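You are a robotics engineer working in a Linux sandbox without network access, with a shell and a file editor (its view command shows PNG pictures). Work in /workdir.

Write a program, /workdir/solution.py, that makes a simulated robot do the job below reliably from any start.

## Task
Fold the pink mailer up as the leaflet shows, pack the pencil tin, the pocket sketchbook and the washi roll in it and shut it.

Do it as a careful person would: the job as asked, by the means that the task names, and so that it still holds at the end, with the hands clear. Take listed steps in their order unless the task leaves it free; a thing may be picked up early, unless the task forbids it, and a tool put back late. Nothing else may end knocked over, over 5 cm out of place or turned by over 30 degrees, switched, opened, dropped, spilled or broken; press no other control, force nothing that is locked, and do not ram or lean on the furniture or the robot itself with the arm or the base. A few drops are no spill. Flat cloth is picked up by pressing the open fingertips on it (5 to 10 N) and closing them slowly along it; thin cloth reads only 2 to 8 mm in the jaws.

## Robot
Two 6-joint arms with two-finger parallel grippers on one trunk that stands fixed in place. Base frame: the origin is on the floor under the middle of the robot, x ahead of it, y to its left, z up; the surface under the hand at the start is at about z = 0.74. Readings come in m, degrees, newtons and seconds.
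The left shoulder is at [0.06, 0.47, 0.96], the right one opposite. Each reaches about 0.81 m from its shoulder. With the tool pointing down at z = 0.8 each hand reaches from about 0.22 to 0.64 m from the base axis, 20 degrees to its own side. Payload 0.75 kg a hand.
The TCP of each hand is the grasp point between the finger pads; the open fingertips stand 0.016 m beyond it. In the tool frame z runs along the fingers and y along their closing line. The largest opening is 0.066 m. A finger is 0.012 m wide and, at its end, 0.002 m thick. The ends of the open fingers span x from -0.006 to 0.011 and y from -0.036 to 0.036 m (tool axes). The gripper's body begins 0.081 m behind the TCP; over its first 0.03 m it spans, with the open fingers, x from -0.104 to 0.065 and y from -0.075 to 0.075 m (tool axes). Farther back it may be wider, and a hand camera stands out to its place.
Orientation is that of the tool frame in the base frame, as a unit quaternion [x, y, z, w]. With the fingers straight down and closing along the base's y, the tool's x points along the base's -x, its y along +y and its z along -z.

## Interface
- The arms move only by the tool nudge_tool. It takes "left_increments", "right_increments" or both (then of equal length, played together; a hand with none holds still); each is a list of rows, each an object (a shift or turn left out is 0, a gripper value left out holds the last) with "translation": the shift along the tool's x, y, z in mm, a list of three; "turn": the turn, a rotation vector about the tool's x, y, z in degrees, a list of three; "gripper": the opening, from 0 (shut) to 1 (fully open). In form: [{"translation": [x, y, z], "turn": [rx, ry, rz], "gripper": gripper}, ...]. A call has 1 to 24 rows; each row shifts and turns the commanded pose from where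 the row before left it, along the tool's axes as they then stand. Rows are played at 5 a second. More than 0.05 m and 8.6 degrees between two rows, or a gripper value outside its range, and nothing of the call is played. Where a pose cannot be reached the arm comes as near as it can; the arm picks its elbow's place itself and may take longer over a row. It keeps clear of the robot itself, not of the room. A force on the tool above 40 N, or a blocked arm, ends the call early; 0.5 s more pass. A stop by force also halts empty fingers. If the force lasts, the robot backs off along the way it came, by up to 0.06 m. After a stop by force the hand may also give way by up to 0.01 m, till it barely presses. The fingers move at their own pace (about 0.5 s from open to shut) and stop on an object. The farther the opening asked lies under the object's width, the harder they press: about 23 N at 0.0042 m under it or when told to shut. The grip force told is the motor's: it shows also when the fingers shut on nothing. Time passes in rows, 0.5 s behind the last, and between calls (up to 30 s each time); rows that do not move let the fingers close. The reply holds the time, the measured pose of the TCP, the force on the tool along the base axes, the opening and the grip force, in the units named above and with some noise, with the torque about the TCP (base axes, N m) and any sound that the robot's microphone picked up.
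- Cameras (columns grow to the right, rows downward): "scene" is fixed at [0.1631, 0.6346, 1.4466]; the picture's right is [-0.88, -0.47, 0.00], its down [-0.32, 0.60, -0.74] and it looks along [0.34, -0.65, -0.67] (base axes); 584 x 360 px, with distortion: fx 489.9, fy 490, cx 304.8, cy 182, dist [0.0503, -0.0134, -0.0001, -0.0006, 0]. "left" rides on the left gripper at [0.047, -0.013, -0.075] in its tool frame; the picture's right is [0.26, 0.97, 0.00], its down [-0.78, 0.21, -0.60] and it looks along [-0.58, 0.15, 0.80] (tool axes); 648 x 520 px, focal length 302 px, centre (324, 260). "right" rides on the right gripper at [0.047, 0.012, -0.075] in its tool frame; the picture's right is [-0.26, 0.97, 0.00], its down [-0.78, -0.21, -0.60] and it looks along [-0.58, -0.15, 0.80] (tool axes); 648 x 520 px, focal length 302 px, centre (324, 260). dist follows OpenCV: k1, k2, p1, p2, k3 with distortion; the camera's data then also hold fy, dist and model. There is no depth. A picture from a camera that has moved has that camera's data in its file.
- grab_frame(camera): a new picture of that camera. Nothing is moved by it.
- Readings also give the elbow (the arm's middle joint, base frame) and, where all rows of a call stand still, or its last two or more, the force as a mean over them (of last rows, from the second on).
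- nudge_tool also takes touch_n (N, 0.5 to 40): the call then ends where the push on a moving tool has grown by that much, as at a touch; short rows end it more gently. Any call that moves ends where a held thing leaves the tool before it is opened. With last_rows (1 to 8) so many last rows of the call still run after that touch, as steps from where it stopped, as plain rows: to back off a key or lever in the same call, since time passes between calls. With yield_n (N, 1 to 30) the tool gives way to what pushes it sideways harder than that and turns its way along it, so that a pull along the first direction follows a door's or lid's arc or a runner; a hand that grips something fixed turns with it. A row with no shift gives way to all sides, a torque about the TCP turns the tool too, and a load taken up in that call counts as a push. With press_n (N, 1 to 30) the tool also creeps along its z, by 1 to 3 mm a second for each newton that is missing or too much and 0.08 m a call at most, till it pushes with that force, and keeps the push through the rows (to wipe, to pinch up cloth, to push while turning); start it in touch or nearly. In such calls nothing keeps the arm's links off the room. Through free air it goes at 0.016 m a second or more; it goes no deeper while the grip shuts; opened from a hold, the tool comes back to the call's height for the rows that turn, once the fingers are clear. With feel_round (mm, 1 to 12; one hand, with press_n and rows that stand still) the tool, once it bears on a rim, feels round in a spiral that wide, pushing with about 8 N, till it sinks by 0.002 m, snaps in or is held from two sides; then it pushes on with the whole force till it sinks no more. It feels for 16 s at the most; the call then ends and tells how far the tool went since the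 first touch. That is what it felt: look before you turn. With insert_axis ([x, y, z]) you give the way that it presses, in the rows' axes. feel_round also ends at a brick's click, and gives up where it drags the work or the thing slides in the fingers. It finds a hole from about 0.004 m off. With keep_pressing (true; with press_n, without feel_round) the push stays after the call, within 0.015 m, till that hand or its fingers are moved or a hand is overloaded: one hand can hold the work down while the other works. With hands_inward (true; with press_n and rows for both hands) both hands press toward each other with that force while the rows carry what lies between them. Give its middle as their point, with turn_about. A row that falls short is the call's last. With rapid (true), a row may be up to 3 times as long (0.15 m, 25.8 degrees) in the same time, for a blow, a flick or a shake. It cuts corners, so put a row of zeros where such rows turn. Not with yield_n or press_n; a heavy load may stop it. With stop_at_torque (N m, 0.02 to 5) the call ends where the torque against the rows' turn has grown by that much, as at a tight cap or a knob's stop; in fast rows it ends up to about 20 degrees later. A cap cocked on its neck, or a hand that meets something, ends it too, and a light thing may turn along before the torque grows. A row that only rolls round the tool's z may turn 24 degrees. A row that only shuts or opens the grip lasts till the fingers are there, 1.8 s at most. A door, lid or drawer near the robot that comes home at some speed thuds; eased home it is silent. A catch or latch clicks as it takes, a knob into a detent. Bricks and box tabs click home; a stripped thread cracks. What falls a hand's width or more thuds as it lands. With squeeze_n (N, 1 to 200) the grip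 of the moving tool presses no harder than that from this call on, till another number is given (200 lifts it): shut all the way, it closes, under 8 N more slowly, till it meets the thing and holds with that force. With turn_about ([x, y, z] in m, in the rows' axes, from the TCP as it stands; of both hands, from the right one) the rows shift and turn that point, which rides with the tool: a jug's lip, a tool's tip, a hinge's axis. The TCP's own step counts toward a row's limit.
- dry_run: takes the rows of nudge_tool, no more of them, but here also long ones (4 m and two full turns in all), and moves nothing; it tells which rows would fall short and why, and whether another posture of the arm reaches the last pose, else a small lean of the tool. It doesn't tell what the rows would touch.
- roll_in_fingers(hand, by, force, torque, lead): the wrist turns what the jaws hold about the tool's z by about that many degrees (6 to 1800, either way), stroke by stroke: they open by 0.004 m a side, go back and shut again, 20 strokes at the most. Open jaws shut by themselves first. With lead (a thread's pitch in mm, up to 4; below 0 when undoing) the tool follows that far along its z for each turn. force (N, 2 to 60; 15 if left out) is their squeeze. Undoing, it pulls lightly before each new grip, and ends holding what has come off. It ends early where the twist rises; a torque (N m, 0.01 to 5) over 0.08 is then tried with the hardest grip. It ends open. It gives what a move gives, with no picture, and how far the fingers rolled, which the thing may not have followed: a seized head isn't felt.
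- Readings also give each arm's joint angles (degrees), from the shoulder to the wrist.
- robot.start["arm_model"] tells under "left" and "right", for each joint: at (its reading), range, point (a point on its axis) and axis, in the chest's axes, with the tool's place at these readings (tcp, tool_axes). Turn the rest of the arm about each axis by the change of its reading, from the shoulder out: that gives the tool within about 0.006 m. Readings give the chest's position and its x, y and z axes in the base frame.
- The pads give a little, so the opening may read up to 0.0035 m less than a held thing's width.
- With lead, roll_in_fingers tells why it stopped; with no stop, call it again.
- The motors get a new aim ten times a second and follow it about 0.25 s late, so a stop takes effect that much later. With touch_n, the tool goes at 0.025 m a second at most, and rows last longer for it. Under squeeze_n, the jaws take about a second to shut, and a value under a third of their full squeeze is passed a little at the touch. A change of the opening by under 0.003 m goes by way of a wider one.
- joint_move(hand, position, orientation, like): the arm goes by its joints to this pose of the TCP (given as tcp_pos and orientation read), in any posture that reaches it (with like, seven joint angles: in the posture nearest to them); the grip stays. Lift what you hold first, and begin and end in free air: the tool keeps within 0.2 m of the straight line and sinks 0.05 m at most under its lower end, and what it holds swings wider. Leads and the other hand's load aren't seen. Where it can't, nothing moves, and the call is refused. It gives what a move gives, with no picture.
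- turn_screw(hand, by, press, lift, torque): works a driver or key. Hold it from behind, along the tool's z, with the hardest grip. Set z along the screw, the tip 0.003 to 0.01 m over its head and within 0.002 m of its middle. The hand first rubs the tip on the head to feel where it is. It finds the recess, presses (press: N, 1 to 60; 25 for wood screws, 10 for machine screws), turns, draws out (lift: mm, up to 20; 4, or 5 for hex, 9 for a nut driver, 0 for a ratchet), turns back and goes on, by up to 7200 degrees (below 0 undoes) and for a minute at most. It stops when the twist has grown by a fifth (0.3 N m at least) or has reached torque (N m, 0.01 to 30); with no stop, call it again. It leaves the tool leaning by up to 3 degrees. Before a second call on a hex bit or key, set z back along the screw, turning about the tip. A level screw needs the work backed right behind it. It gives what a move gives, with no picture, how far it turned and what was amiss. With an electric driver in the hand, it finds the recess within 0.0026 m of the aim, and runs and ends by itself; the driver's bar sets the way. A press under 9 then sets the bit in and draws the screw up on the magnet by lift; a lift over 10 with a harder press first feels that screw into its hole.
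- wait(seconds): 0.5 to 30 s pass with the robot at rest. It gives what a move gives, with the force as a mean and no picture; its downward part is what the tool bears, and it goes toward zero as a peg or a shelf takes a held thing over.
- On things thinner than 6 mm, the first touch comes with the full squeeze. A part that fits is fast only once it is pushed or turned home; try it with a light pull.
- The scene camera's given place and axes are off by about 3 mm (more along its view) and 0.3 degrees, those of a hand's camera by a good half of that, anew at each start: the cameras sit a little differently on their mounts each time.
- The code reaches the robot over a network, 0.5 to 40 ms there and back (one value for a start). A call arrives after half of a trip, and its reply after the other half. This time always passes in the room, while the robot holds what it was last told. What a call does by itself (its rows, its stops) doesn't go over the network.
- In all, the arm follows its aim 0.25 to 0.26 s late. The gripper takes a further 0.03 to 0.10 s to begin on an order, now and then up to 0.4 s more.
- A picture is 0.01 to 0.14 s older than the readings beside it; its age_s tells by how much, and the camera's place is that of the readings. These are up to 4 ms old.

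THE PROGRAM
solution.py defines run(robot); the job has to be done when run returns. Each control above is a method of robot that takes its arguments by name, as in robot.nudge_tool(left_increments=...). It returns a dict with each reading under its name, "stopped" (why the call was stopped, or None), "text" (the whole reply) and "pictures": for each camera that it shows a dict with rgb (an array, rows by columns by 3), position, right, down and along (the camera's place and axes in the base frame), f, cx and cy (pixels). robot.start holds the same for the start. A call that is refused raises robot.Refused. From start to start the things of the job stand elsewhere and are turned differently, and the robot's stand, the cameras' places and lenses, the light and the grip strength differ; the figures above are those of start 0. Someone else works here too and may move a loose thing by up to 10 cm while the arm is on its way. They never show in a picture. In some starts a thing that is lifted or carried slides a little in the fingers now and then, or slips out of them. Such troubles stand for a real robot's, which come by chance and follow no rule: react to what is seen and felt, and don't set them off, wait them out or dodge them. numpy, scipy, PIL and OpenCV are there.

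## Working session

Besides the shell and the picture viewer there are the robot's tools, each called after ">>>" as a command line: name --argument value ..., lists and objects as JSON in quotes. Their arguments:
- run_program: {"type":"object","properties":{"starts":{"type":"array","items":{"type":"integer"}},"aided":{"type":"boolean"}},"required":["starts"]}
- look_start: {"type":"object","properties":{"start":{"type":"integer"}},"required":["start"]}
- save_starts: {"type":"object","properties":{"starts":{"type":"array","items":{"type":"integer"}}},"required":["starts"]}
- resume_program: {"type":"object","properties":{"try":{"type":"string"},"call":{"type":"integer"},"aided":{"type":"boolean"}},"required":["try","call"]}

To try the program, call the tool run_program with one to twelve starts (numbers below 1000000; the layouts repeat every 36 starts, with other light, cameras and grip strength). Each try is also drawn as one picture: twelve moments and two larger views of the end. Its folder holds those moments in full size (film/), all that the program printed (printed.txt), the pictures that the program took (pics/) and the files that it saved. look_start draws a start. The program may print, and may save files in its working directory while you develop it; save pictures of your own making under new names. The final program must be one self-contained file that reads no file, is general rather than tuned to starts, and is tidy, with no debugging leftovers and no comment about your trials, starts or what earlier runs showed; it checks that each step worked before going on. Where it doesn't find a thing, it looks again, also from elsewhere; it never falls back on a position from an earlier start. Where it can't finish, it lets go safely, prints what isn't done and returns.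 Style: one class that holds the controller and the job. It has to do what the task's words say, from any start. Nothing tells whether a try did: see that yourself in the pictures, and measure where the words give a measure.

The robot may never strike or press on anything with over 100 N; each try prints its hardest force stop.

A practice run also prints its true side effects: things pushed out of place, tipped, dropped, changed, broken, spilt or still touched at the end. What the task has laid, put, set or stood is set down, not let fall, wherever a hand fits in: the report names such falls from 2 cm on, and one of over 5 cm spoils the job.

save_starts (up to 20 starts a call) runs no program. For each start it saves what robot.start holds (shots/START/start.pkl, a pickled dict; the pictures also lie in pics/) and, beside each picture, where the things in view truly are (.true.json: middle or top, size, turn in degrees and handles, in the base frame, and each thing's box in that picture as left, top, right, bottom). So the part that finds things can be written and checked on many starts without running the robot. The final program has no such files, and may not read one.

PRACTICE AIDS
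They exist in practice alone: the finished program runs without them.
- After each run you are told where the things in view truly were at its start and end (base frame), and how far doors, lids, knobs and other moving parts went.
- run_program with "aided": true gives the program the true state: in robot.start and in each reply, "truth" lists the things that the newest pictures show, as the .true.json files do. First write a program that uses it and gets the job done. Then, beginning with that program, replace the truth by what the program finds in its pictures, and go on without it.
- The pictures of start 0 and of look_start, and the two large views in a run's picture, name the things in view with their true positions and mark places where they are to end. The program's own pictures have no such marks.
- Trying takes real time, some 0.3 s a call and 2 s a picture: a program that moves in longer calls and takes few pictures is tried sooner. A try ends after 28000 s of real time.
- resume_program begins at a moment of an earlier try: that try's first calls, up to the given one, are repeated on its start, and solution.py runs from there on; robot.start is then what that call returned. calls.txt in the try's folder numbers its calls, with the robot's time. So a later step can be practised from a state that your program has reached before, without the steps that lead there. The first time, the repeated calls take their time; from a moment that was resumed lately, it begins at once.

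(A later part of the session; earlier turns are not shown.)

```bash
cd /workdir; sed -n 13,75p src/b_motion.py; cat src/d_steps.py
```

```text
        self.holding = self.way_out = self.carrying = None
        self.clicks = 0
        self.commanded, self.goal, self.force, self.going, self.bias, self.trim, self.learning = ({} for _ in range(7))
        self.gap = dict.fromkeys(HANDS, OPEN)
        self.dip = dict.fromkeys(EDGES, 2.2)
        self.take_readings(*HANDS)

    # ------------------------------------------------------------ moving

    def joints(self, hand):
        return np.delete(np.array(self.now[f'{hand}_joint angles'], float), 2)

    def reading(self, hand):
        return frame(Rotation.from_quat(self.now[f'{hand}_orientation']).as_matrix(), np.array(self.now[f'{hand}_tcp_pos']) * 1000)

    def correction(self, hand, q, offsets):
        return forward(hand, q + offsets) @ inv(forward(hand, q))

    def pose(self, hand):
        """Where the tool truly is."""
        return self.correction(hand, self.joints(hand), self.offsets[hand]) @ self.reading(hand)

    def opening(self, hand):
        return max(0., self.now[f'{hand}_finger_gap'] * 1000)

    def here(self, hand):
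        return Way(inv(self.box) @ self.goal[hand], self.gap[hand], self.box[:3, :3].T @ self.force[hand], {})

    def miss(self, hand):
        """From the fingertips' goal to where they are, in the box frame."""
        return self.box[:3, :3].T @ (apply(self.pose(hand), TIP) - apply(self.goal[hand], TIP))

    def take_readings(self, *hands):
        """At the start and after a stop the arms are commanded so that they stay where they are."""
        for hand in hands:
            q = inverse(hand, self.reading(hand))
            self.commanded[hand], self.goal[hand] = forward(hand, q - .87 * sag(hand, q)), self.pose(hand)
            self.force[hand], self.learning[hand] = np.zeros(3), .5
            self.going[hand], self.bias[hand], self.trim[hand] = np.zeros((3, 6))

    def command(self, hand, T, force):
        """The pose to ask for so that the soft joints bring the tool to T, pushing with that force."""
        q = inverse(hand, T)
        self.going[hand] = np.clip(self.going[hand] + (q - inverse(hand, self.goal[hand])) / .12, -1, 1)
        self.goal[hand], self.force[hand] = T, force
        return forward(hand, q - self.offsets[hand] - sag(hand, q) + self.bias[hand] + self.trim[hand]
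                       + DEAD_BAND * self.going[hand] + tip_jacobian(hand, q).T @ force / STIFFNESS)

    def rows(self, hand, ways, speed):
        """The rows that lead through waypoints, each with the number of the waypoint that it leads to."""
        rows = []
        for number, w in enumerate(ways):
            A, B, gap = self.goal[hand], self.box @ w.pose, self.gap[hand]
            start, end = self.force[hand], self.box[:3, :3] @ w.force
            far, turn = apart(A, B)
            swing = np.abs(inverse(hand, B) - inverse(hand, A)).max()
            n = int(np.ceil(max(far / speed * 5, turn / 7, swing / 10, .01)))
            for t in np.arange(1, n + 1) / n:
                last, asked = self.commanded[hand], self.command(hand, between(A, B, t), start + (end - start) * t)
                cuts = int(max(np.array(apart(last, asked)) / [49, 8.5])) + 1
                step = inv(last) @ between(last, asked, 1 / cuts)
                for _ in range(cuts):
                    shift = self.commanded[hand][:3, :3].T @ (asked[:3, 3] - last[:3, 3]) / cuts

    # ------------------------------------------------------------ the job

    def attempt(self, what, done, action, *moved, tries=3):
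        """Acts, looks and acts again till a step is done; without what, the job goes on even if it is not."""
        trouble = 'it did not hold'
        for _ in range(tries):
            if done():
                return
            self.mark(what)
            try:
                action()
                self.let_go()
            except Halt as halt:
                trouble = halt
                self.say('TROUBLE', halt)
                self.back_off()
            self.look(*moved)
        if what and not done():
            raise Halt(f'{what}: {trouble}')

    def spot(self, wanted, fold, room=12):
        """The nearest pose, turned alike, at which the card lies on the table and keeps clear of the tray and the leaflet."""
        poses, shifts = panel_poses(fold), corners(np.arange(-150, 101, 5), np.arange(-150, 151, 5), [0])
        card = apply(wanted, thinned(np.concatenate([apply(poses[name], panel_points(name)) for name in PANELS]), 12))
        base = apply(wanted, panel_points('base'))
        shifts = shifts[(shifts @ self.ahead < self.from_leaflet(card).min() - room) & (shifts @ self.ahead > self.front + 5 - (base @ self.ahead).min())]
        for shift in shifts[norm(shifts, axis=1).argsort()]:
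            if beyond(self.tray, card[card[:, 2] < TABLE + 35] + shift).min() > 14:
                return frame(p=shift) @ wanted
        return wanted

    def place(self, x, y, yaw=-90, fold=None, room=12, tries=3):
        """Slides the mailer to where both arms can work on it, with room behind it even when the creases go as far as fold."""
        to = self.spot(planar(x, y, yaw), {**self.fold, **(fold or {})}, room)

        def slide():
            self.slide([self.spot(between(self.box, to, t), self.fold) for t in np.linspace(0, 1, 7)[1:-1]] + [to])

        self.say('place', to[:2, 3])
        self.attempt(None, lambda: np.less(apart(self.box, to), (12, 4)).all(), slide, *[name for name in EDGES if self.fold[name] > 9], tries=tries)

    def fold_to(self, name, least, action, *moved, tries=3):
        self.attempt(f'folding the {name}', lambda: self.fold[name] > least, action, name, *moved, tries=tries)

    def start_fold(self, name):
        self.fold_to(name, 11, lambda: self.start(name), tries=6)

    def raise_walls(self):
        nearest = min(('right inner wall', 'front wall', 'left inner wall'), key=lambda name: (self.box[:3, :3] @ PANELS[name].out) @ [.2, 1, 0])
        for name in dict.fromkeys((nearest, 'right inner wall')):
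            self.start_fold(name)
            self.place(370, -110, tries=2)
        for name in 'left inner wall', 'right lid wing':
            self.start_fold(name)
        spots = [(-20, 0), (-40, 0), (-60, 0), (-60, -25), (-105, -10)]
        self.fold_to('back wall', 30, lambda: self.lift('right', 'back wall', 'right lid wing', [(103, 196.5)], 108, spots, 1.5), 'lid')
        self.fold_to('back wall', 62, self.bend_back_wall, 'lid')
        self.place(378, -110)
        self.start_fold('front wall')
        edges, spots = [(24, -114.3), (44, -114.3), (62, -114.3)], [(-25, 30), (-45, 30), (-60, 25)]
        self.fold_to('front wall', 65, lambda: self.lift('right', 'front wall', 'front wall', edges, 144, spots, 3, 22))

    def fold_ears(self):
        for end, hand in itertools.product(('front', 'back'), HANDS):
            self.fold_to(f'{hand} {end} ear', 72, lambda: self.swing(hand, end), f'{end} wall')

    def roll_wall(self, hand):
        s, first, (outer, top, inner, *ears) = SIDE[hand], not self.latched, [f'{hand} {part}' for part in SIDE_WALL]
        spots = [(-20 * s, 0), (-40 * s, 0), (0, 0)] if first else [(-81 * s, 0, 66)]

        def roll():
            if first:
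                self.brace(OTHER[hand])
                if self.fold['lid'] > -30:
                    self.open_lid(hand, -100)
                self.look('lid', 'front wall', 'back wall')
            self.roll_over(hand)
            self.seat(hand, first)

        self.fold_to(outer, 35, lambda: self.lift(hand, outer, inner, [(214 * s, -20)], 100, spots, 1.5, 16), top, inner)
        if first:
            self.place(345, -50, fold={'back wall': 85, 'lid': -90})
        self.attempt(f'locking the {hand} wall', lambda: self.fold[outer] > 82 and self.fold[top] + self.fold[inner] > 160, roll, outer, top, inner)
        self.fold.update(zip((outer, top, inner, *ears), (90, 82, 98, 90, 90)))
        self.latched.append(hand)
        self.place(340, 0, room=12 if first else 95)

    def is_packed(self, name):
        pose, size = self.places[name]
        return beyond(Place(self.box @ frame(p=3 * Y), (132, 94)), outline_points(self.places[name])).max() < 0

    def pack_things(self):
        for name in THINGS:
            self.mark(name)
            for _ in range(7):
                self.find(name)
                if self.is_packed(name):
                    break
                try:
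                    self.pack(name)
                except Halt as halt:
                    self.say('TROUBLE', halt)
                    self.back_off()
            else:
                raise Halt(f'packing the {name}')
            self.packed.append(name)
        self.look()

    def fold_lid_flaps(self):
        def fold():
            self.hold_lid('left')
            if self.fold['tuck flap'] < 50:
                self.bend('right', 'tuck flap', 'tuck flap', [243], 140)
            self.fold_wing('right')
            self.fold_wing('left')

        self.attempt('folding the lid\'s flaps', lambda: self.fold['tuck flap'] > 50 and min(self.fold[name] for name in LID[2:]) > 78, fold, *LID)

    def shut(self):
        def close():
            self.lower_lid('right')
            self.look('lid')
            self.tuck('right')

        self.place(350, 0, -94)
        self.attempt('shutting the lid', lambda: self.fold['back wall'] + self.fold['lid'] > 175, close, 'lid', 'tuck flap', tries=1)

    def steps(self):
        return [('find the mailer and the things', self.prepare), ('raise the front and back walls', self.raise_walls),
                ('fold the ears in', self.fold_ears), ('roll the left wall over', lambda: self.roll_wall('left')),
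                ('roll the right wall over', lambda: self.roll_wall('right')), ('pack the things', self.pack_things),
                ('fold the lid\'s wings and flap', self.fold_lid_flaps), ('shut the lid', self.shut)]

    def prepare(self):
        self.find_mailer()
        self.survey(self.calibrate())
```

```bash
cd /workdir; sed -n 1,270p src/c_job.py
```

```text
    # ------------------------------------------------------------ folding

    def placed(self, name, point, fold):
        """A point of a panel's outer face, and the pose of that panel."""
        T = panel_poses({**self.fold, **fold})[name]
        return apply(T, [*point, 0]), T

    def work(self, hand, stroke, hold=None, force=0., weights=(1, 1, 1)):
        """Holds the card down with the other hand and goes to the start of a stroke."""
        if hold:
            self.let_go()
            self.make_way(OTHER[hand], [hold, drawn_back(hold, 75)])
            self.hold(OTHER[hand], hold, force)
        self.make_way(hand, stroke)
        self.travel(hand, stroke[0])
        self.move(hand, stroke[1:2])
        self.settle(hand, 1.5, 2, weights)

    def start(self, name, top=48):
        """Presses one fingertip on a flat panel, squeezes its edge with the other and turns it up till it keeps a little of the fold."""
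        out = PANELS[name].out
        axis = np.cross(out, Z)

        def stroke(lean, edge, finger):
            R = spin(out, lean) @ aim(pointing(heading(-out), self.dip[name]), out * finger)
            foot = np.array([*edge, CARD + sole(R, OPEN)]) - out * (OPEN - 4)
            down = way(foot, R, OPEN, -finger)
            turned = [way(foot, spin(axis, a) @ R, OPEN - 4, -finger, fold={name: a})
                      for a in (0, .8, 2.3, 3.8, *top * np.array([.25, .5, .75, 1, .8, .55]))]
            return [shifted(down, Z * 45), shifted(down, Z * 6), down, *turned, shifted(turned[-1], Z * 60)]

        strokes = list(itertools.starmap(stroke, itertools.product((0, 10, -10, 20, -20, 30, -30, 40, -40), EDGES[name], (1, -1))))
        options = [(*rated, hand) for hand in HANDS for rated in self.ranked(hand, strokes, [name])[:1]]
        if not options:
            raise Halt(f'the {name} is out of reach')
        room, ways, hand = max(options, key=lambda option: option[0] - np.degrees(np.arccos(-option[1][0].pose[2, 2])) / 8)
        self.say('nip', hand, room, ways[0].pose[:3, 2] * 100)
        self.work(hand, ways, weights=(1, 1, 0))
        press = self.bear_down(hand, ways[2], 18, 30)
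        shut, *turned = [w._replace(gap=40, force=-press * Z) for w in ways[3:-1]]
        self.move(hand, [shut], rest=5, squeeze_n=12)
        self.say('closed', press, self.opening(hand), self.miss(hand))
        if self.miss(hand) @ out > 7:
            self.dip[name] -= 1.2
        else:
            if self.opening(hand) > 50:
                self.move(hand, turned, 50)
                self.fold[name] = top * KEEPS - 8
            self.dip[name] += 1. * (self.opening(hand) < 50)
        self.say('carried', press, self.opening(hand), self.miss(hand))
        w = self.here(hand)._replace(gap=OPEN)
        self.move(hand, [w, shifted(w, 0)], rest=2, squeeze_n=200)
        self.move(hand, [shifted(w, 60 * Z)])

    def slide(self, path):
        """Pinches a raised flap and slides the mailer by it through these poses, as far as the arm reaches."""
        def stroke(name, top, edge, lean, finger):
            out, rest = PANELS[name].out, self.fold[name]

            def at(a, gap, back=0.):
                point, T = self.placed(name, edge, {name: a})
                R = spin(np.cross(out, Z), max(0, 42 - a)) @ T[:3, :3] @ aim(spin(Z, lean) @ -out, Z * finger)
                clear = np.interp(a, (25, 42), (0, gap / 2)) - (0 if gap else CARD / 2)
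                return way(point + R[:, 2] * depth - T[:3, 2] * clear + T[:3, :3] @ out * back, R, gap, -finger, fold={name: a})

            depth = min(20, (self.placed(name, edge, {})[0][2] - 3 - abs(lean) / 10) / np.sin(np.radians(46)))
            held = [shifted(at(a, 0), 2 * Z) for a in np.linspace(max(rest, 42), max(rest, top), 3)]
            after = max(rest, top * KEEPS - 6)
            return ([shifted(at(rest, 30, depth + 14), 45 * Z), at(rest, 30, depth + 14), at(rest, 30), *held],
                    [shifted(at(max(after, 42), 0), 2 * Z), at(after, 30), at(after, 30, depth + 14), shifted(at(after, 30, depth + 14), 45 * Z)])

        def carried(w, pose):
            return w._replace(pose=inv(self.box) @ pose @ w.pose)

        flaps = [name for name in ('front wall', 'right inner wall', 'left inner wall')
                 if self.fold[name] > 9 and (name == 'front wall' or self.fold[name.replace('inner', 'outer')] < 15)]
        best = 0, 0
        for name, top, lean in itertools.product(flaps, (42, 66, 90), (0, 18, -18, 32, -32)):
            for edge, hand, finger in itertools.product(EDGES[name], HANDS[::-1], (1, -1)):
                there, away = stroke(name, top, edge, lean, finger)
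                poses = np.array([carried(w, pose).pose for pose in path for w in (there[-1], *away)])
                rooms = np.minimum(self.reach(hand, poses, 30), hand_distance(poses, 30, self.things())).reshape(len(path), -1).min(1)
                q = inverse(hand, self.box @ poses).reshape(len(path), -1, 6)
                swings = np.abs(q - np.r_[[inverse(hand, self.box @ there[-1].pose)], q[:-1, 0]][:, None]).max((1, 2))
                count = np.cumprod((rooms > 0) & (swings < 120)).sum()
                if count and (count, min(rooms[:count].min(), 6)) > best[:2]:
                    room = min(rooms[:count].min(), 6, self.clearance(hand, there, [name]))
                    if room > -3 and (count, room) > best[:2]:
                        best = count, room, hand, there, away
            if best[:2] == (len(path), 6):
                break
        if not best[0]:
            raise Halt('no flap to slide the mailer by')
        count, room, hand, there, away = best
        self.say('slide', hand, count, room, there[-1].fold, there[-1].pose[:3, 2] * 100)
        self.travel(OTHER[hand], self.parked(OTHER[hand]))
        self.work(hand, there)
        self.move(hand, there[2:3], 60)
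        self.move(hand, there[3:4], 35, rest=4)
        self.say('pinched', self.opening(hand), self.miss(hand))
        self.move(hand, there[4:] + [carried(there[-1], pose) for pose in path[:count]], 80, rest=1)
        self.box = path[count - 1]
        self.move(hand, away[:2], 50, rest=1)
        self.move(hand, away[2:])
        self.fold.update(away[-1].fold)

    def lift(self, hand, crease, name, edges, top, spots, push, force=14.):
        """Gets a finger under the raised edge of a panel, folds the crease to the angle top and lets it set."""
        out = PANELS[crease].out
        axis, start = np.cross(out, Z), self.fold[crease]
        leans = np.array((0, 12, 24, 34)) * -SIDE[hand] * -out[1] if out[1] else (0, 12, -12, 24, -24)

        def stroke(first, last, edge, lean, finger):
            def under(a, load=1):
                point, T = self.placed(name, edge, {crease: a})
                slant, gap = np.interp(a, (25, 110), (first, last)), np.interp(a, (55, 95), (OPEN, 30))
                R = spin(out, lean) @ aim(pointing(heading(-out), slant), out * finger)
                steep = spin(axis, max(a, 85 - slant))
                depth = min(11 + sole(R, OPEN), point[2] - 2.5 - sole(R, OPEN)) if a < 77 else 11 + sole(R, OPEN)
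                inward = -out * np.interp(a, (20, 60), (push, 0))
                w = way(point - steep @ out * depth, R, gap, finger, (T[:3, 2] * push + inward) * load, {crease: a})
                return touching(w, apply(T, patch(name, *edge)), -steep[:, 2], finger)

            ways = [shifted(under(start), out * 8 + Z * 45), shifted(under(start), out * 8)]
            ways += [under(a) for a in np.linspace(start, top, int((top - start) / 12) + 2)]
            ways += [under(a, 0) for a in np.linspace(top, max(start, top * KEEPS - 10), 5)[1:]]
            return ways + [shifted(ways[-1], out * 8 + Z * 45)]

        strokes = itertools.starmap(stroke, itertools.product((22, 8), (8, 20, 32), edges, leans, (1, -1)))
        self.press_through(hand, *self.plan(hand, strokes, spots, [name]), force, 5)

    def press_through(self, hand, ways, hold, force, back):
        self.say('tool', ways[0].pose[:3, 2] * 100)
        self.work(hand, ways, hold, force)
        self.move(hand, ways[2:-back], 70, rest=3)
        self.say('pressed', self.miss(hand), self.miss(self.holding))
        self.move(hand, ways[-back:], 80)
        self.fold.update({name: max(self.fold[name], a * KEEPS - 7) for name, a in ways[-back - 1].fold.items()})

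    def push(self, hand, crease, name, contact, top, spots, load, force=20.):
        """Folds a crease that is already raised to the angle top, with shut fingertips on the outer face of a panel."""
        start = self.fold[crease]
        angles = np.linspace(start, top, int((top - start) / 18) + 2)
        contacts = [contact(a) for a in angles]
        places = [self.placed(name, point, fold) for point, _, fold in contacts]
        arm = np.concatenate([where - np.outer(np.arange(90, 220, 20), pointing(90 + 90 * SIDE[hand], 35)) for where, _ in places])
        cloud = np.concatenate([widened(arm, 70), self.obstacles()] + [card_points({**self.fold, **fold}) for *_, fold in contacts])
        room, hold = self.best_hold(*self.holds(OTHER[hand], spots), cloud, 6)
        if hold is None:
            raise Halt('no room to hold the mailer')
        self.say('hold', round(room), apply(hold.pose, TIP), hold.pose[:3, 2] * 100)
        others = np.r_[thinned(widened(self.arm_points(OTHER[hand], hold), 8), 12), self.things()]
        ways = [Way(pose, 0., T[:3, 2] * load, fold)
                for pose, (_, T), (*_, fold) in zip(self.route(hand, name, contacts, others), places, contacts)]
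        near = shifted(ways[0], -unit(ways[0].force * [1, 1, 0]) * 9)
        back = [shifted(w, 0) for w in ways[max(0, np.searchsorted(angles, top * KEEPS - 4) - 1):-1][::-1]]
        stroke = [shifted(near, -near.pose[:3, 2] * 35), near, *ways, *back, shifted(back[-1], -back[-1].pose[:3, 2] * 35)]
        self.press_through(hand, stroke, hold, force, len(back) + 1)

    def swing(self, hand, end):
        """Pushes an ear round its upright crease, low down so that its wall does not give way."""
        name, wall, s = f'{hand} {end} ear', f'{end} wall', SIDE[hand]
        y = np.sign(PANELS[name].outline[0, 1]) * (51.5 + 12 / np.sin(np.radians(self.fold[wall])))

        def contact(a):
            return (s * 117, y), 16, {name: a, wall: self.fold[wall] + np.interp(a, (0, 16, 60, 160), (0, 8, 2, -6))}

        self.push(hand, name, name, contact, 164, [(-10 * s, 0), (-25 * s, 0), (-45 * s, 0)], 1.5, 22)

    def bend_back_wall(self):
        """Pushes the lid forward from behind, lower down the farther it goes, so that its own crease does not give way."""
        def contact(a):
            late = np.interp(a, (65, 105), (0, 1))
            return (103 - 20 * late, 184 - 42 * late), 18, {'back wall': a}

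        self.push('right', 'back wall', 'right lid wing', contact, 146, [(-105, -10), (-122, -10), (-138, -10)], 2, 20)

    def brace(self, hand):
        """Presses on the two ears of one side and draws them together: that stands both walls upright and holds the box."""
        s, ears = SIDE[hand], [f'{hand} {end} ear' for end in ('front', 'back')]
        self.let_go()

        def stroke(tilt, finger):
            def at(t, force):
                fold = {name: self.fold[name] + (91 - self.fold[name]) * t for name in ('front wall', 'back wall', *ears)}
                front, back = [self.placed(ear, (116 * s, y), fold)[0] for ear, y in zip(ears, (-102.8, 102.8))]
                R = aim(pointing(heading(back - front) + 90 * s, tilt), (back - front) * finger)
                lower = unit(R[:, 2] * 61 + R[:, 0] * 22 * np.sign(R[2, 0]))
                tip = (front + back) / 2 + lower * 14 + R[:, 0] * 5.5 * np.sign(R[2, 0])
                return way(tip, R, min(OPEN, norm((back - front)[:2]) - 5), 0, -Z * force, fold)

            return [shifted(at(0, 0), Z * 50 + s * 15 * X), shifted(at(0, 0), Z * 10), at(0, 9), at(.5, 9), at(1, 9), at(1, 18)]

        ways = self.roomiest(hand, itertools.starmap(stroke, itertools.product((56, 50, 62), (1, -1))), ears)
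        self.work(hand, ways)
        self.move(hand, ways[2:], 15, rest=1)
        self.say('braced', self.opening(hand), self.miss(hand))
        self.fold.update(ways[-1].fold)
        self.holding = hand

    def rock(self):
        """Shifts the bracing hand's load from one ear to the other."""
        w = self.here(self.holding)
        self.move(self.holding, [w._replace(pose=w.pose @ frame(p=TIP) @ frame(spin(Z, a)) @ frame(p=-TIP), gap=w.gap - 4)
                                  for a in (4, 8, 8, 0, -8, -8, 0)])

    def open_lid(self, hand, to):
        """Bends the lid back, out of the hands' way."""
        def stroke(x, azimuth, tilt, roll):
            def at(a):
                point, T = self.placed('lid', (x * SIDE[hand], 195), {'lid': a})
                R = aim(pointing(90 + azimuth * SIDE[hand], tilt + (a - to) / 4), spin(Z, roll) @ X)
                return way(point + T[:3, 2] * 6, R, fold={'lid': a})

            ways = list(map(at, np.linspace(self.fold['lid'], to, 7)))
            return [shifted(ways[0], 15 * Z - 25 * Y), *ways, *ways[-2:2:-1], shifted(ways[3], 30 * Z - 15 * Y)]

        strokes = itertools.starmap(stroke, itertools.product((50,), (30, 15, 50), (30, 38, 22), range(0, 360, 45)))
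        ways = self.roomiest(hand, strokes, ['lid', 'tuck flap'])
        self.travel(hand, ways[0])
        self.move(hand, ways[1:8], 90, rest=2)
        self.say('lid', self.miss(hand))
        self.move(hand, ways[8:])
        self.fold['lid'] = to * KEEPS

    def roll_over(self, hand):
        """Rolls a raised side wall over its ears: one finger takes the inner wall round, the other backs the outer wall."""
        s, names = SIDE[hand], [f'{hand} {part}' for part in SIDE_WALL]
        first = np.array([self.fold[name] for name in names[:3]])
        stages = [*np.linspace(first, np.maximum(first, (90, 35, 38)), 5), (90, 46, 50), (90, 57, 63), (90, 66, 76), (90, 70, 88), (90, 68, 100), (90, 68, 108)]

        def stroke(early, tilt, y, finger):
            def at(outer, top, inner):
                fold = dict(zip(names, (outer, top, inner, 90, 90) if outer > 80 else (outer, top, inner)))
                lean = np.interp(outer + top + inner, (60, 100, 180, 240, 266), (46, 36, 20, 8, 0))
                R = spin(X, np.interp(lean, (20, 36), (tilt, early))) @ aim(pointing(90 + 90 * s, lean), -s * finger * X)
                point, T = self.placed(names[2], (192 * s, y), fold)
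                gap = np.clip((86 - s * point[0]) / np.cos(np.radians(lean)), 13, OPEN)
                w = way(point, R, gap, finger, T[:3, 2] * 2, fold)
                return touching(w, apply(T, patch(names[2], 192 * s, y)), -T[:3, 2], finger)

            ways = list(itertools.starmap(at, stages))
            near = shifted(ways[0], s * 10 * X)
            return [shifted(near, s * 30 * X + 20 * Z), near, *ways]

        ways = self.roomiest(hand, itertools.starmap(stroke, itertools.product((8, 0), (16, 8), (0, -8, 8), (s, -s))), names)
        self.work(hand, ways)
        self.move(hand, ways[2:], 55, rest=1)
        self.fold.update(ways[-1].fold)
        self.say('rolled', self.opening(hand), self.miss(hand))

    def seat(self, hand, braced):
        """Pinches the rolled wall, leaning out of the way of the other hand, which presses its ridge till the tab clicks."""
        s, far, names = SIDE[hand], OTHER[hand], tuple(f'{hand} {part}' for part in SIDE_WALL)
        upright = aim(-Z, X * np.sign(self.here(hand).pose[0, 1]))
        alongs = [pointing(90 - s * (90 - azimuth), tilt) for tilt in (24, 32, 16, 40) for azimuth in (-15, -30, 0, -45)]
        turns = [aim(along, np.cross(along, spin(Z, yaw) @ X)) for along in alongs for yaw in (0, 180, 25, -25, 155, 205)]
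        presses = np.array([way(np.array([76 * s, y, 68.5]), R).pose for R in turns for y in (24, 36, 12)])
        room = np.min([self.reach(far, presses, 0), self.reach(far, presses @ frame(p=-45 * Z), 0),
                       hand_distance(presses, 0, card_points(self.fold), BODY) - 5,
                       hand_distance(presses, 0, card_points(self.fold, names), FINGERS) + 2], 0)
        options = []
        for tilt, y in itertools.product((32, 24, 40, 46), (0, -8, 8, 16)):
            pinch = way(np.array([80 * s, y, 35]), spin(X, tilt) @ upright, 20)
            free = np.minimum(room, min(8, self.clearance(hand, [pinch], names) + 4))
            for sunk, allowed in (0, 0), (45, 6):
                apart_by = hand_distance(frame(p=-sunk * Z) @ presses[free > -6], 0, self.arm_points(hand, pinch))
                free[free > -6] = np.minimum(free[free > -6], apart_by + allowed)
            options.append((free.max(), pinch, Way(presses[free.argmax()], 0., np.zeros(3), {})))
```

```bash
cd /workdir; sed -n 270,490p src/c_job.py
```

```text
            options.append((free.max(), pinch, Way(presses[free.argmax()], 0., np.zeros(3), {})))
        free, pinch, press = max(options, key=lambda option: option[0])
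        if free <= -6:
            raise Halt(f'no room to press the {names[1]}')
        self.say('seat', free, apply(pinch.pose, TIP), pinch.pose[:3, 2] * 100, apply(press.pose, TIP), press.pose[:3, 2] * 100, press.pose[:3, 0] * 100)
        clicks = self.clicks
        self.move(hand, [pinch], 40)
        self.settle(hand, 2, 2)
        self.move(hand, [pinch._replace(gap=0)], rest=6, squeeze_n=6)
        self.say('pinched', self.opening(hand), self.miss(hand))
        if braced:
            self.rock()
        self.move(hand, [pinch._replace(gap=0)], rest=4, squeeze_n=22)
        self.say('pinched', self.opening(hand), self.miss(hand))
        self.let_go()
        self.move(hand, [pinch._replace(gap=0)], rest=2, squeeze_n=3)
        self.say('released', self.opening(hand), self.miss(hand))
        press = shifted(press, X * self.miss(hand)[0])
        self.travel(far, shifted(press, 12 * Z - 60 * press.pose[:3, 2]))
        for off in 0, -3, 3:
            if self.clicks > clicks:
                break
            over = shifted(press, Z * 9 + X * s * off)
            self.move(far, [over], 50)
            self.settle(far, 1.2, 3, (1, .3, 0))
            for force in 6, 11, 16, 21, 26:
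                self.move(far, [shifted(over, -10 * Z)._replace(force=force * (s * .2 * X - Z))], 25, rest=1)
                self.say('press', off, force, self.miss(far))
                if self.clicks > clicks and force > 15 or self.miss(far)[2] < -7:
                    break
            self.move(far, [over], 40)
        self.move(far, [shifted(press, 12 * Z - 60 * press.pose[:3, 2])])
        self.move(hand, [pinch._replace(gap=26)], rest=2, squeeze_n=200)
        self.move(hand, [shifted(pinch, -60 * pinch.pose[:3, 2])._replace(gap=26)])
        self.fold.update(zip(names, (90, 82, 98, 90, 90) if self.clicks > clicks else (55, 45, 58)))

    def from_side(self, hand, T, slant, finger):
        """The tool's axes for fingers that come from the side and close across a panel that lies at T."""
        return T[:3, :3] @ aim(spin(Z, slant * SIDE[hand]) @ X * -SIDE[hand], Z * finger)

    def hold_lid(self, hand):
        """Pinches the lid from the side, across its flat wing."""
        s, name, T = SIDE[hand], f'{hand} lid wing', panel_poses(self.fold)['lid']
        self.let_go()

        def stroke(slant, finger):
            R = self.from_side(hand, T, slant, finger)
            grip = way(apply(T, [52 * s, 160, CARD / 2]), R, 56)
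            return [shifted(grip, -far * R[:, 2]) for far in (125, 90, 45, 0)]

        ways = self.roomiest(hand, itertools.starmap(stroke, itertools.product((12, 0, 24), (1, -1))), [name, 'lid'])
        self.work(hand, ways)
        self.move(hand, ways[2:], 80)
        self.move(hand, [ways[-1]._replace(gap=0)], rest=4)
        self.say('lid held', self.opening(hand), self.miss(hand))
        self.holding, self.way_out, self.fold[name] = hand, ways[::-1], 0.

    def bend(self, hand, crease, name, ys, top, spots=()):
        """Pinches a panel from the side and turns it round a crease."""
        s, start, rest = SIDE[hand], self.fold[crease], top * KEEPS - 8

        def stroke(slant, y, finger):
            def at(a, gap=0, back=0):
                T = panel_poses({**self.fold, crease: a})[name]
                R = self.from_side(hand, T, slant, finger)
                return way(apply(T, [50 * s, y, CARD / 2]) - back * R[:, 2], R, gap, fold={crease: a})

            clear = 28 if name == 'tuck flap' else 85
            return [at(start, 44, clear + 40), at(start, 44, clear), at(start, 44), *map(at, np.linspace(start, top, 10)),
                    *map(at, np.linspace(top, rest, 5)), at(rest, 36), at(rest, 36, clear + 30)]

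        strokes = itertools.starmap(stroke, itertools.product((0, 12, -12, 24, 36), ys, (1, -1)))
        ways, hold = self.plan(hand, strokes, spots, [name, 'lid', f'{hand} lid wing'])
        self.work(hand, ways, hold, 18)
        self.move(hand, ways[2:3], 60)
        self.move(hand, ways[3:4], rest=5, squeeze_n=14)
        self.say('pinched', self.opening(hand), self.miss(hand))
        self.move(hand, ways[4:13], 80, rest=2)
        self.say('bent', self.opening(hand), self.miss(hand))
        self.move(hand, ways[13:-2], 80)
        self.move(hand, ways[-2:-1], rest=2, squeeze_n=200)
        self.move(hand, ways[-1:])
        self.fold.update(ways[-1].fold)

    def fold_wing(self, hand):
        """One finger takes the wing round while the other goes behind the lid; then the two press it flat and hold the lid."""
        s, name, T = SIDE[hand], f'{hand} lid wing', panel_poses(self.fold)['lid']

        def stroke(slant, finger):
            R = self.from_side(hand, T, slant, finger)

            def at(x, z, a, gap=46, load=0):
                force = T[:3, :3] @ spin(Y, -s * a) @ Z * load
                return way(apply(T, [s * (72 + x), 168 + max(0, x - 10) * np.tan(np.radians(slant)), z]), R, gap, finger, force, {name: a})

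            arc = [at(38 * np.cos(np.radians(a)), 38 * np.sin(np.radians(a)), a, load=1.3 * (a > 0)) for a in np.linspace(-25, 90, 7)]
            return [at(105, -18, 0), at(66, -18, 0), *arc, at(-26, 36, 126, load=1.7), at(-44, 34, 142, 42, 1.5),
                    at(-54, 21, 157, 25), at(-59, 10, 170, 0),
                    at(-54, 21, 157, 25), at(-44, 34, 142, 42), at(-24, 36, 122), at(10, 36, 92), at(70, 36, 92)]

        strokes = itertools.starmap(stroke, itertools.product((12, 0, 24), (1, -1)))
        ways = self.roomiest(hand, strokes, [name, 'lid'])
        self.work(hand, ways)
        self.move(hand, ways[2:-7], 70)
        self.move(hand, ways[-7:-5], 30, rest=3)
        self.say('wing pressed', self.opening(hand), self.miss(hand))
        self.let_go()
        self.fold.update(ways[-1].fold)
        self.holding, self.way_out = hand, ways[-5:]

    def lower_lid(self, hand, to=68):
        """Draws the lid forward from behind with shut fingers, so that its wings enter the box."""
        s, start = SIDE[hand], self.fold['lid']

        def stroke(x, lean, roll):
            def at(a):
                fold = {'lid': a, 'back wall': np.interp(a, (-30, 20), (self.fold['back wall'], 90))}
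                corner, T = self.placed('lid', (x * s, 214.4), fold)
                R = aim(spin(Y, lean * s) @ -Z, spin(Z, roll) @ X)
                down = unit(R[:, 2] * np.interp(a, (0, 20), (1, 0)) - T[:3, 1] * np.interp(a, (0, 20), (0, 1)))
                return touching(way(corner + down * 30, R, force=T[:3, 2], fold=fold), apply(T, patch('lid', x * s, 198)),
                                unit(Y * np.interp(a, (0, 20), (1, 0)) - T[:3, 2] * np.interp(a, (0, 20), (0, 1))))

            ways = list(map(at, np.linspace(start, to, int((to - start) / 12) + 2)))
            near, back = shifted(ways[0], 10 * Y), [shifted(at(a), 0) for a in np.linspace(to, to - 40, 4)[1:]]
            return [shifted(near, -125 * near.pose[:3, 2]), shifted(near, -45 * near.pose[:3, 2]), near, *ways, *back, shifted(back[-1], 70 * Z)]

        strokes = itertools.starmap(stroke, itertools.product((25, 40), (16, 24, 32, 8), (90, 270, 0, 180)))
        ways, hold = self.plan(hand, strokes, [(-82 * s, y, 66) for y in (0, -20)], LID)
        self.work(hand, ways, hold, 18)
        self.move(hand, ways[2:-4], 60, rest=1)
        self.say('lowered', self.miss(hand))
        self.move(hand, ways[-4:], 50)
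        self.fold.update({'lid': 21., 'back wall': 90.})

    def tuck(self, hand):
        """Two fingers straddle the lid's front edge, bend the flap in behind the front wall and bring the lid down."""
        s, lid, flap = SIDE[hand], self.fold['lid'], self.fold['tuck flap']
        stages = [*np.linspace((lid, flap), (52, 126), 6), (60, 126), (69, 122)]

        def stroke(x, lean, finger):
            def at(lid, flap, tilt=None):
                fold = {'lid': lid, 'tuck flap': flap, 'back wall': 90}
                rear, front = self.placed('lid', (x * s, 177), fold)[0], self.placed('tuck flap', (x * s, 247), fold)[0]
                across = unit(rear - front) if tilt is None else spin(X, tilt) @ Y
                R = aim(spin(across, lean * s) @ np.cross(across, X), across * finger)
                return way(rear + R[:, 2] * -5.5 * np.sin(np.radians(lean)), R, norm(rear - front) if tilt is None else OPEN, finger, fold=fold)

            ways = list(itertools.starmap(at, stages)) + [at(71, 108, 24), at(80, 98, 16), at(91, 90, 16)]
            return [drawn_back(ways[0], 65), shifted(ways[0], -14 * ways[0].pose[:3, 2]), *ways]

        ways = self.roomiest(hand, itertools.starmap(stroke, itertools.product((20, 35), (8, 16, 24, 0), (1, -1))), LID)
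        self.work(hand, ways)
        self.move(hand, ways[2:], 40)
        self.press_shut(hand, ways[-1])

    def press_shut(self, hand, w):
        """With one fingertip on the lid and the other before the front wall, draws the walls upright so that the flap wedges."""
        closed = shifted(w, 9.5 * Y + 3 * Z)._replace(gap=40, force=-12 * Z)
        self.move(hand, [w._replace(force=-10 * Z)], 30, rest=1)
        self.say('on lid', self.miss(hand))
        self.move(hand, [closed], 8, rest=4, squeeze_n=8)
        self.say('shut', self.opening(hand), self.miss(hand))
        self.move(hand, [shifted(closed, 2 * Z)._replace(gap=56), shifted(closed, 14 * Z)._replace(gap=56)], 15, squeeze_n=200)
        self.move(hand, [drawn_back(closed, 70)._replace(gap=56)])
        self.fold.update({'front wall': 90., 'back wall': 90., 'lid': 91., 'tuck flap': 88.})

    # ------------------------------------------------------------ packing

    def pack(self, name):
        """Takes a thing from where it was seen and sets it down at its spot in the box."""
        hand, (pose, size) = 'left', self.places[name]
        here, there, gap = inv(self.box) @ pose, frame(p=[*THINGS[name].spot, CARD]), size[0] + 7
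        turns = range(0, 360, 30 if size[0] == size[1] else 180)
        self.carrying = name

        def stroke(T, R, heights, gap):
            low = way(apply(T, Z * (3.5 + sole(R, OPEN))), T[:3, :3] @ R, gap)
            return [shifted(low, -far * low.pose[:3, 2]) for far in heights]

        options = []
        for tilt in 0, 10, -10, 20, -20, 30, -30:
            R = aim(pointing(90, tilt), X)
            picks = [stroke(here @ frame(spin(Z, turn)), R, (90, 28, 0), min(OPEN, gap + 15)) for turn in turns]
            puts = [stroke(there @ frame(spin(Z, turn)), R, (115, 28, 0), gap) for turn in (0, 180)]
            picks, puts = [self.ranked(hand, strokes, enough=6.)[:1] for strokes in (picks, puts)]
            options += [(min(pick[0], put[0]), pick[1], put[1]) for pick in picks for put in puts]
        self.carrying = None
        if not options:
            raise Halt(f'the {name} is out of reach')
        room, pick, put = max(options, key=lambda option: option[0])
        self.say('pack', name, room, pick[0].pose[:3, 2] * 100, put[0].pose[:3, 2] * 100)
        self.make_way(hand, pick + put)
        self.travel(hand, pick[0])
        misfit, place = find_thing(self.shot(hand), name, self.floor)
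        self.say('again', misfit, place and place.pose[:3, 3] - pose[:3, 3])
        if misfit > 30 or norm(place.pose[:3, 3] - pose[:3, 3]) > 8:
            raise Halt(f'the {name} has moved')
        self.move(hand, pick[1:2])
        self.settle(hand, 1.5, 2)
        self.move(hand, pick[2:], 40)
        self.settle(hand, 1.5, 1, (0, 0, 1))
        self.move(hand, [pick[2]._replace(gap=0)], rest=5, squeeze_n=18)
        self.say('gripped', self.opening(hand), self.miss(hand))
        if abs(self.opening(hand) + 1.5 - size[0]) > 4:
            raise Halt(f'the {name} is not in the fingers')
        self.carrying, off = name, (self.miss(hand)[2] + .5) * Z
        self.move(hand, [shifted(pick[2], 30 * Z)._replace(gap=0), pick[0]._replace(gap=0)], 80)
        self.travel(hand, put[0]._replace(gap=0))
        self.move(hand, [put[1]._replace(gap=0)], 80)
        self.settle(hand, 1.2, 3)
        self.move(hand, [shifted(put[2], off)._replace(gap=0, force=-2 * Z)], 30, rest=1)
        self.say('put', self.opening(hand), self.miss(hand))
        self.carrying, self.places[name] = None, Place(self.box @ there, size)
        self.move(hand, [shifted(put[2], off)], rest=3, squeeze_n=200)
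        self.move(hand, put[1::-1], 60)
```

```bash
cd /workdir; cat src/b_sight.py
```

```text
    # ------------------------------------------------------------ seeing

    def raw_shot(self, camera, picture=None):
        picture = picture or self.robot.grab_frame(camera=camera)['pictures'][camera]
        return develop(camera, picture, self.joints(camera) if camera in HANDS else None, self.table_colour[camera])

    def calibrated(self, shot):
        arm = self.correction(shot.camera, shot.joints, self.offsets[shot.camera]) if shot.camera in HANDS else np.eye(4)
        return shot._replace(pose=arm @ shot.pose @ self.mount[shot.camera])

    def shot(self, camera):
        return self.calibrated(self.raw_shot(camera))

    def viewpoints(self, hand, targets, azimuths, tilts, distances):
        """Free poses, in the order given, in which the hand's camera sees a target beyond the fingers, and their joint angles."""
        eye = self.eye[hand]
        ray = aim(eye[:3, :3] @ [0, -.42, 1], Y)
        poses = []
        for target, tilt, distance, azimuth, roll in itertools.product(targets, tilts, distances, azimuths, range(0, 360, 45)):
            R = aim(pointing(azimuth, tilt), spin(Z, roll) @ Y) @ ray.T
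            poses.append(frame(R, target - pointing(azimuth, tilt) * distance - R @ eye[:3, 3]))
        poses = np.array(poses)
        poses = poses[self.reach(hand, poses, OPEN) > 7]
        return poses, inverse(hand, self.box @ poses)

    def view(self, hand, target, azimuths, tilts, distances):
        """Takes the hand's camera to where it sees a point of the box frame."""
        poses, q = self.viewpoints(hand, [target], azimuths, tilts, distances)
        cloud = thinned(self.obstacles(), 14)
        if self.holding:
            cloud = np.r_[cloud, self.arm_points(self.holding, self.here(self.holding))]
        effort = np.abs(q - self.joints(hand)).max(1) + np.abs(q[:, 5]) / 3 + np.arange(len(q))
        for pose in poses[effort.argsort()]:
            if hand_distance(pose, OPEN, cloud) > 22:
                w = Way(pose, OPEN, np.zeros(3), {})
                self.make_way(hand, [w])
                return self.travel(hand, w)
        self.travel(hand, self.parked(hand))

    def find_mailer(self):
        shots = [self.raw_shot(camera, self.now['pictures'][camera]) for camera in CAMERAS]
        self.eye = {shot.camera: inv(self.reading(shot.camera)) @ shot.pose for shot in shots[1:]}
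        for aside in None, 0, -120:
            if aside is not None:
                for hand in HANDS:
                    self.travel(hand, shifted(self.parked(hand), Y * aside * -SIDE[hand]))
                shots = list(map(self.raw_shot, CAMERAS))
            share, box = find_blank(shots)
            if share > .7:
                self.box = box
                self.rear = apply(box, EDGE_POINT)[:, 0].max()
                return
        raise Halt('the flat mailer was not found')

    def measure(self, camera):
        """A picture of the flat blank, and the camera's true pose from it if the blank's edges fit."""
        shot, still = self.raw_shot(camera), np.full(len(CREASES), 1e-3)
        seen, _ = fit_outline([shot], self.box, self.fold, np.r_[5, 25, 25, still * 0])
        fit = fit_edges([shot._replace(pose=self.box @ inv(seen) @ shot.pose)], self.box, self.fold,
                        np.r_[still[:3], still, [4] * 3, [25] * 3], (24, 16, 10, 6, 4, 3, 3)[3 * (camera == 'scene'):])
        agree, in_view = sum(fit.found.values())
        self.say('measure', camera, agree, in_view)
        if agree < max(70, .7 * in_view):
            return []
        around = sample(shot.colour, project(fit.shots[0], apply(self.box, EDGE_POINT + EDGE_OUT * 30))[None])[0]
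        around = around[norm(around * [.2, 1, 1], axis=1) < .16]
        table = np.median(around, 0) * .7 if len(around) > 20 else np.zeros(3)
        self.table_colour[camera] += table
        spread = inv(fit.information[-6:, -6:]) + np.diag([.03] * 3 + [.2] * 3) ** 2
        return [(shot._replace(colour=shot.colour - table), fit.shots[0].pose, np.linalg.cholesky(inv(spread)).T)]

    def calibrate(self):
        """Looks at the flat blank from several postures and finds the errors of the joints' readings and of the cameras' places."""
        views = []
        for hand in HANDS:
            self.travel(OTHER[hand], self.parked(OTHER[hand]))
            targets = [np.array([x, y, 0]) for x, y in ((0, 40), (-70, 0), (70, 0), (0, 130))]
            poses, q = self.viewpoints(hand, targets, range(0, 360, 40), (15, 32), (250, 300))
            scaled, good = q / [25, 25, 30, 50, 25, 120], 0
            novelty = 2 - norm(scaled - np.median(scaled, 0), axis=1)
            for number in range(8):
                best = novelty.argmax()
                novelty = np.minimum(novelty if number else np.inf, norm(scaled - scaled[best], axis=1))
                self.travel(hand, Way(poses[best], OPEN, np.zeros(3), {}))
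                views += self.measure(hand)
                if sum(shot.camera == hand for shot, *_ in views) == 4:
                    break
            else:
                raise Halt(f'the {hand} camera does not see the mailer')
            self.travel(hand, self.parked(hand))
        views += self.measure('scene')
        start = self.box
        spreads = np.r_[[1.2, .3, .3, 2, 2, 2] * 2, .3, .3, .3, 3, 3, 5, [.17, .17, .17, 1.5, 1.5, 2] * 2, 5, 30, 30]

        def misfit(x):
            values = x * spreads
            self.offsets = dict(zip(HANDS, values[:12].reshape(2, 6)))
            self.mount = {camera: nudged(np.eye(4), step) for camera, step in zip(CAMERAS, values[12:30].reshape(3, 6))}
            self.box = nudged(start, np.r_[0, 0, values[30:], 0])
            poses = [start @ inv(self.box) @ self.calibrated(shot).pose for shot, *_ in views]
            return np.concatenate([x] + [weight @ np.r_[rotvec(seen[:3, :3] @ T[:3, :3].T), seen[:3, 3] - T[:3, 3]]
                                         for T, (_, seen, weight) in zip(poses, views)])

        before = dict(self.offsets)
        chi = misfit(least_squares(misfit, np.zeros(len(spreads)), loss='soft_l1', f_scale=3, ftol=1e-4).x)
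        self.say('calibrated', (chi ** 2).sum(), len(chi), *self.offsets.values())
        for hand in HANDS:
            self.goal[hand] = forward(hand, inverse(hand, self.goal[hand]) + self.offsets[hand] - before[hand])
        return [self.calibrated(shot) for shot, *_ in views]

    def survey(self, shots):
        """Finds the table's edge, the things and their tray; the leaflet stands somewhere behind the blank."""
        self.ahead, self.front = find_table_edge(shots, self.box[:3, 3])
        self.rear = (apply(self.box, EDGE_POINT) @ self.ahead).max() + 10
        for name in THINGS:
            shots.append(self.find(name, shots))
        self.tray = find_tray(shots[-3:], np.array([place.pose[:2, 3] for place in self.places.values()]))

    def floor(self, point):
        """The height of what a thing at this point lies on."""
        if beyond(Place(self.box, (150, 100)), point) < 0:
            return TABLE + CARD
        return TABLE + TRAY_FLOOR * (not self.tray or beyond(self.tray, point) < 8)

    def find(self, name, shots=(), hand='left'):
        """Finds a thing from straight above; it is sought where other pictures show its colour, then all over the table."""
        hints = sorted((find_thing(shot, name, self.floor) for shot in [*shots, self.shot('scene')]), key=lambda pair: pair[0])
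        places = [self.places.get(name), hints[0][0] < 25 and hints[0][1], self.tray or next(iter(self.places.values()), None)]
        points, tried = [place.pose[:3, 3] for place in places if place], []
        points += [np.array([x, y, TABLE]) for y in (250, 60, -130, 420) for x in (450, 280, 620)]
        while points:
            point = points.pop(0)
            before = sum(norm((point - other)[:2]) < 45 for other in tried)
            if before < 3:
                tried.append(point)
                self.view(hand, apply(inv(self.box), point), np.arange(0, 360, 90) + 45 + 30 * before, (6, 18, 30), (230, 280, 190))
                shot = self.shot(hand)
                misfit, place = find_thing(shot, name, self.floor)
                self.say('find', name, misfit, place and place.pose[:3, 3], place and place.size)
                if misfit < 10 + 3 * before and norm(place.pose[:2, 3] - point[:2]) < 45:
                    self.places[name] = place
                    return shot
                if misfit < 40:
                    points.insert(0, place.pose[:3, 3])
        raise Halt(f'the {name} was not found')

    def look(self, *moved):
        """Measures where the mailer is and how far its creases are folded; the moved ones may be far off."""
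        fixed = [f'{side} {part}' for side in self.latched for part in SIDE_WALL]
        creases = np.array([.3 if name in fixed else 16 if name in moved else 1.5 if abs(self.fold[name]) < 3 else 4 for name in CREASES])
        for azimuths in (25, 0, 50), (-20, 60, -45):
            for hand in HANDS:
                if hand != self.holding:
                    self.view(hand, np.array([0, 25, 40]), [90 + SIDE[hand] * (90 - a) for a in azimuths], (35, 44, 53, 25), (310, 360, 420))
            shots = list(map(self.shot, CAMERAS))
            box, fold = fit_outline(shots, self.box, self.fold, np.r_[4, 10, 10, creases * (creases > 3)])
            play = [[.05] * 3 + [.3] * 3 if camera == 'scene' else [.4] * 3 + [2] * 3 if camera == self.holding else [.15] * 3 + [.7] * 3
                    for camera in CAMERAS]
            spreads = np.r_[3, 8, 8, creases, np.ravel(play)]
            fit = fit_edges(shots, box, fold, spreads, (8, 6, 4, 3, 3))
            for name in moved:
                if fit.found[name] @ [1, -.7] < 0:
                    others = [fit_edges(shots, fit.box, {**fit.fold, name: a}, spreads, (8, 5, 3, 3)) for a in range(0, 110, 15)]
                    fit = max([fit] + others, key=lambda fit: sum(fit.found.values()) @ [1, -.5])
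            agree, in_view = sum(fit.found.values())
            self.checked(fit, moved)
            self.box, self.fold = fit.box, fit.fold
            if agree > max(100, .5 * in_view):
                return
            creases = creases * 2
        raise Halt('the mailer is not seen as it should be')
```

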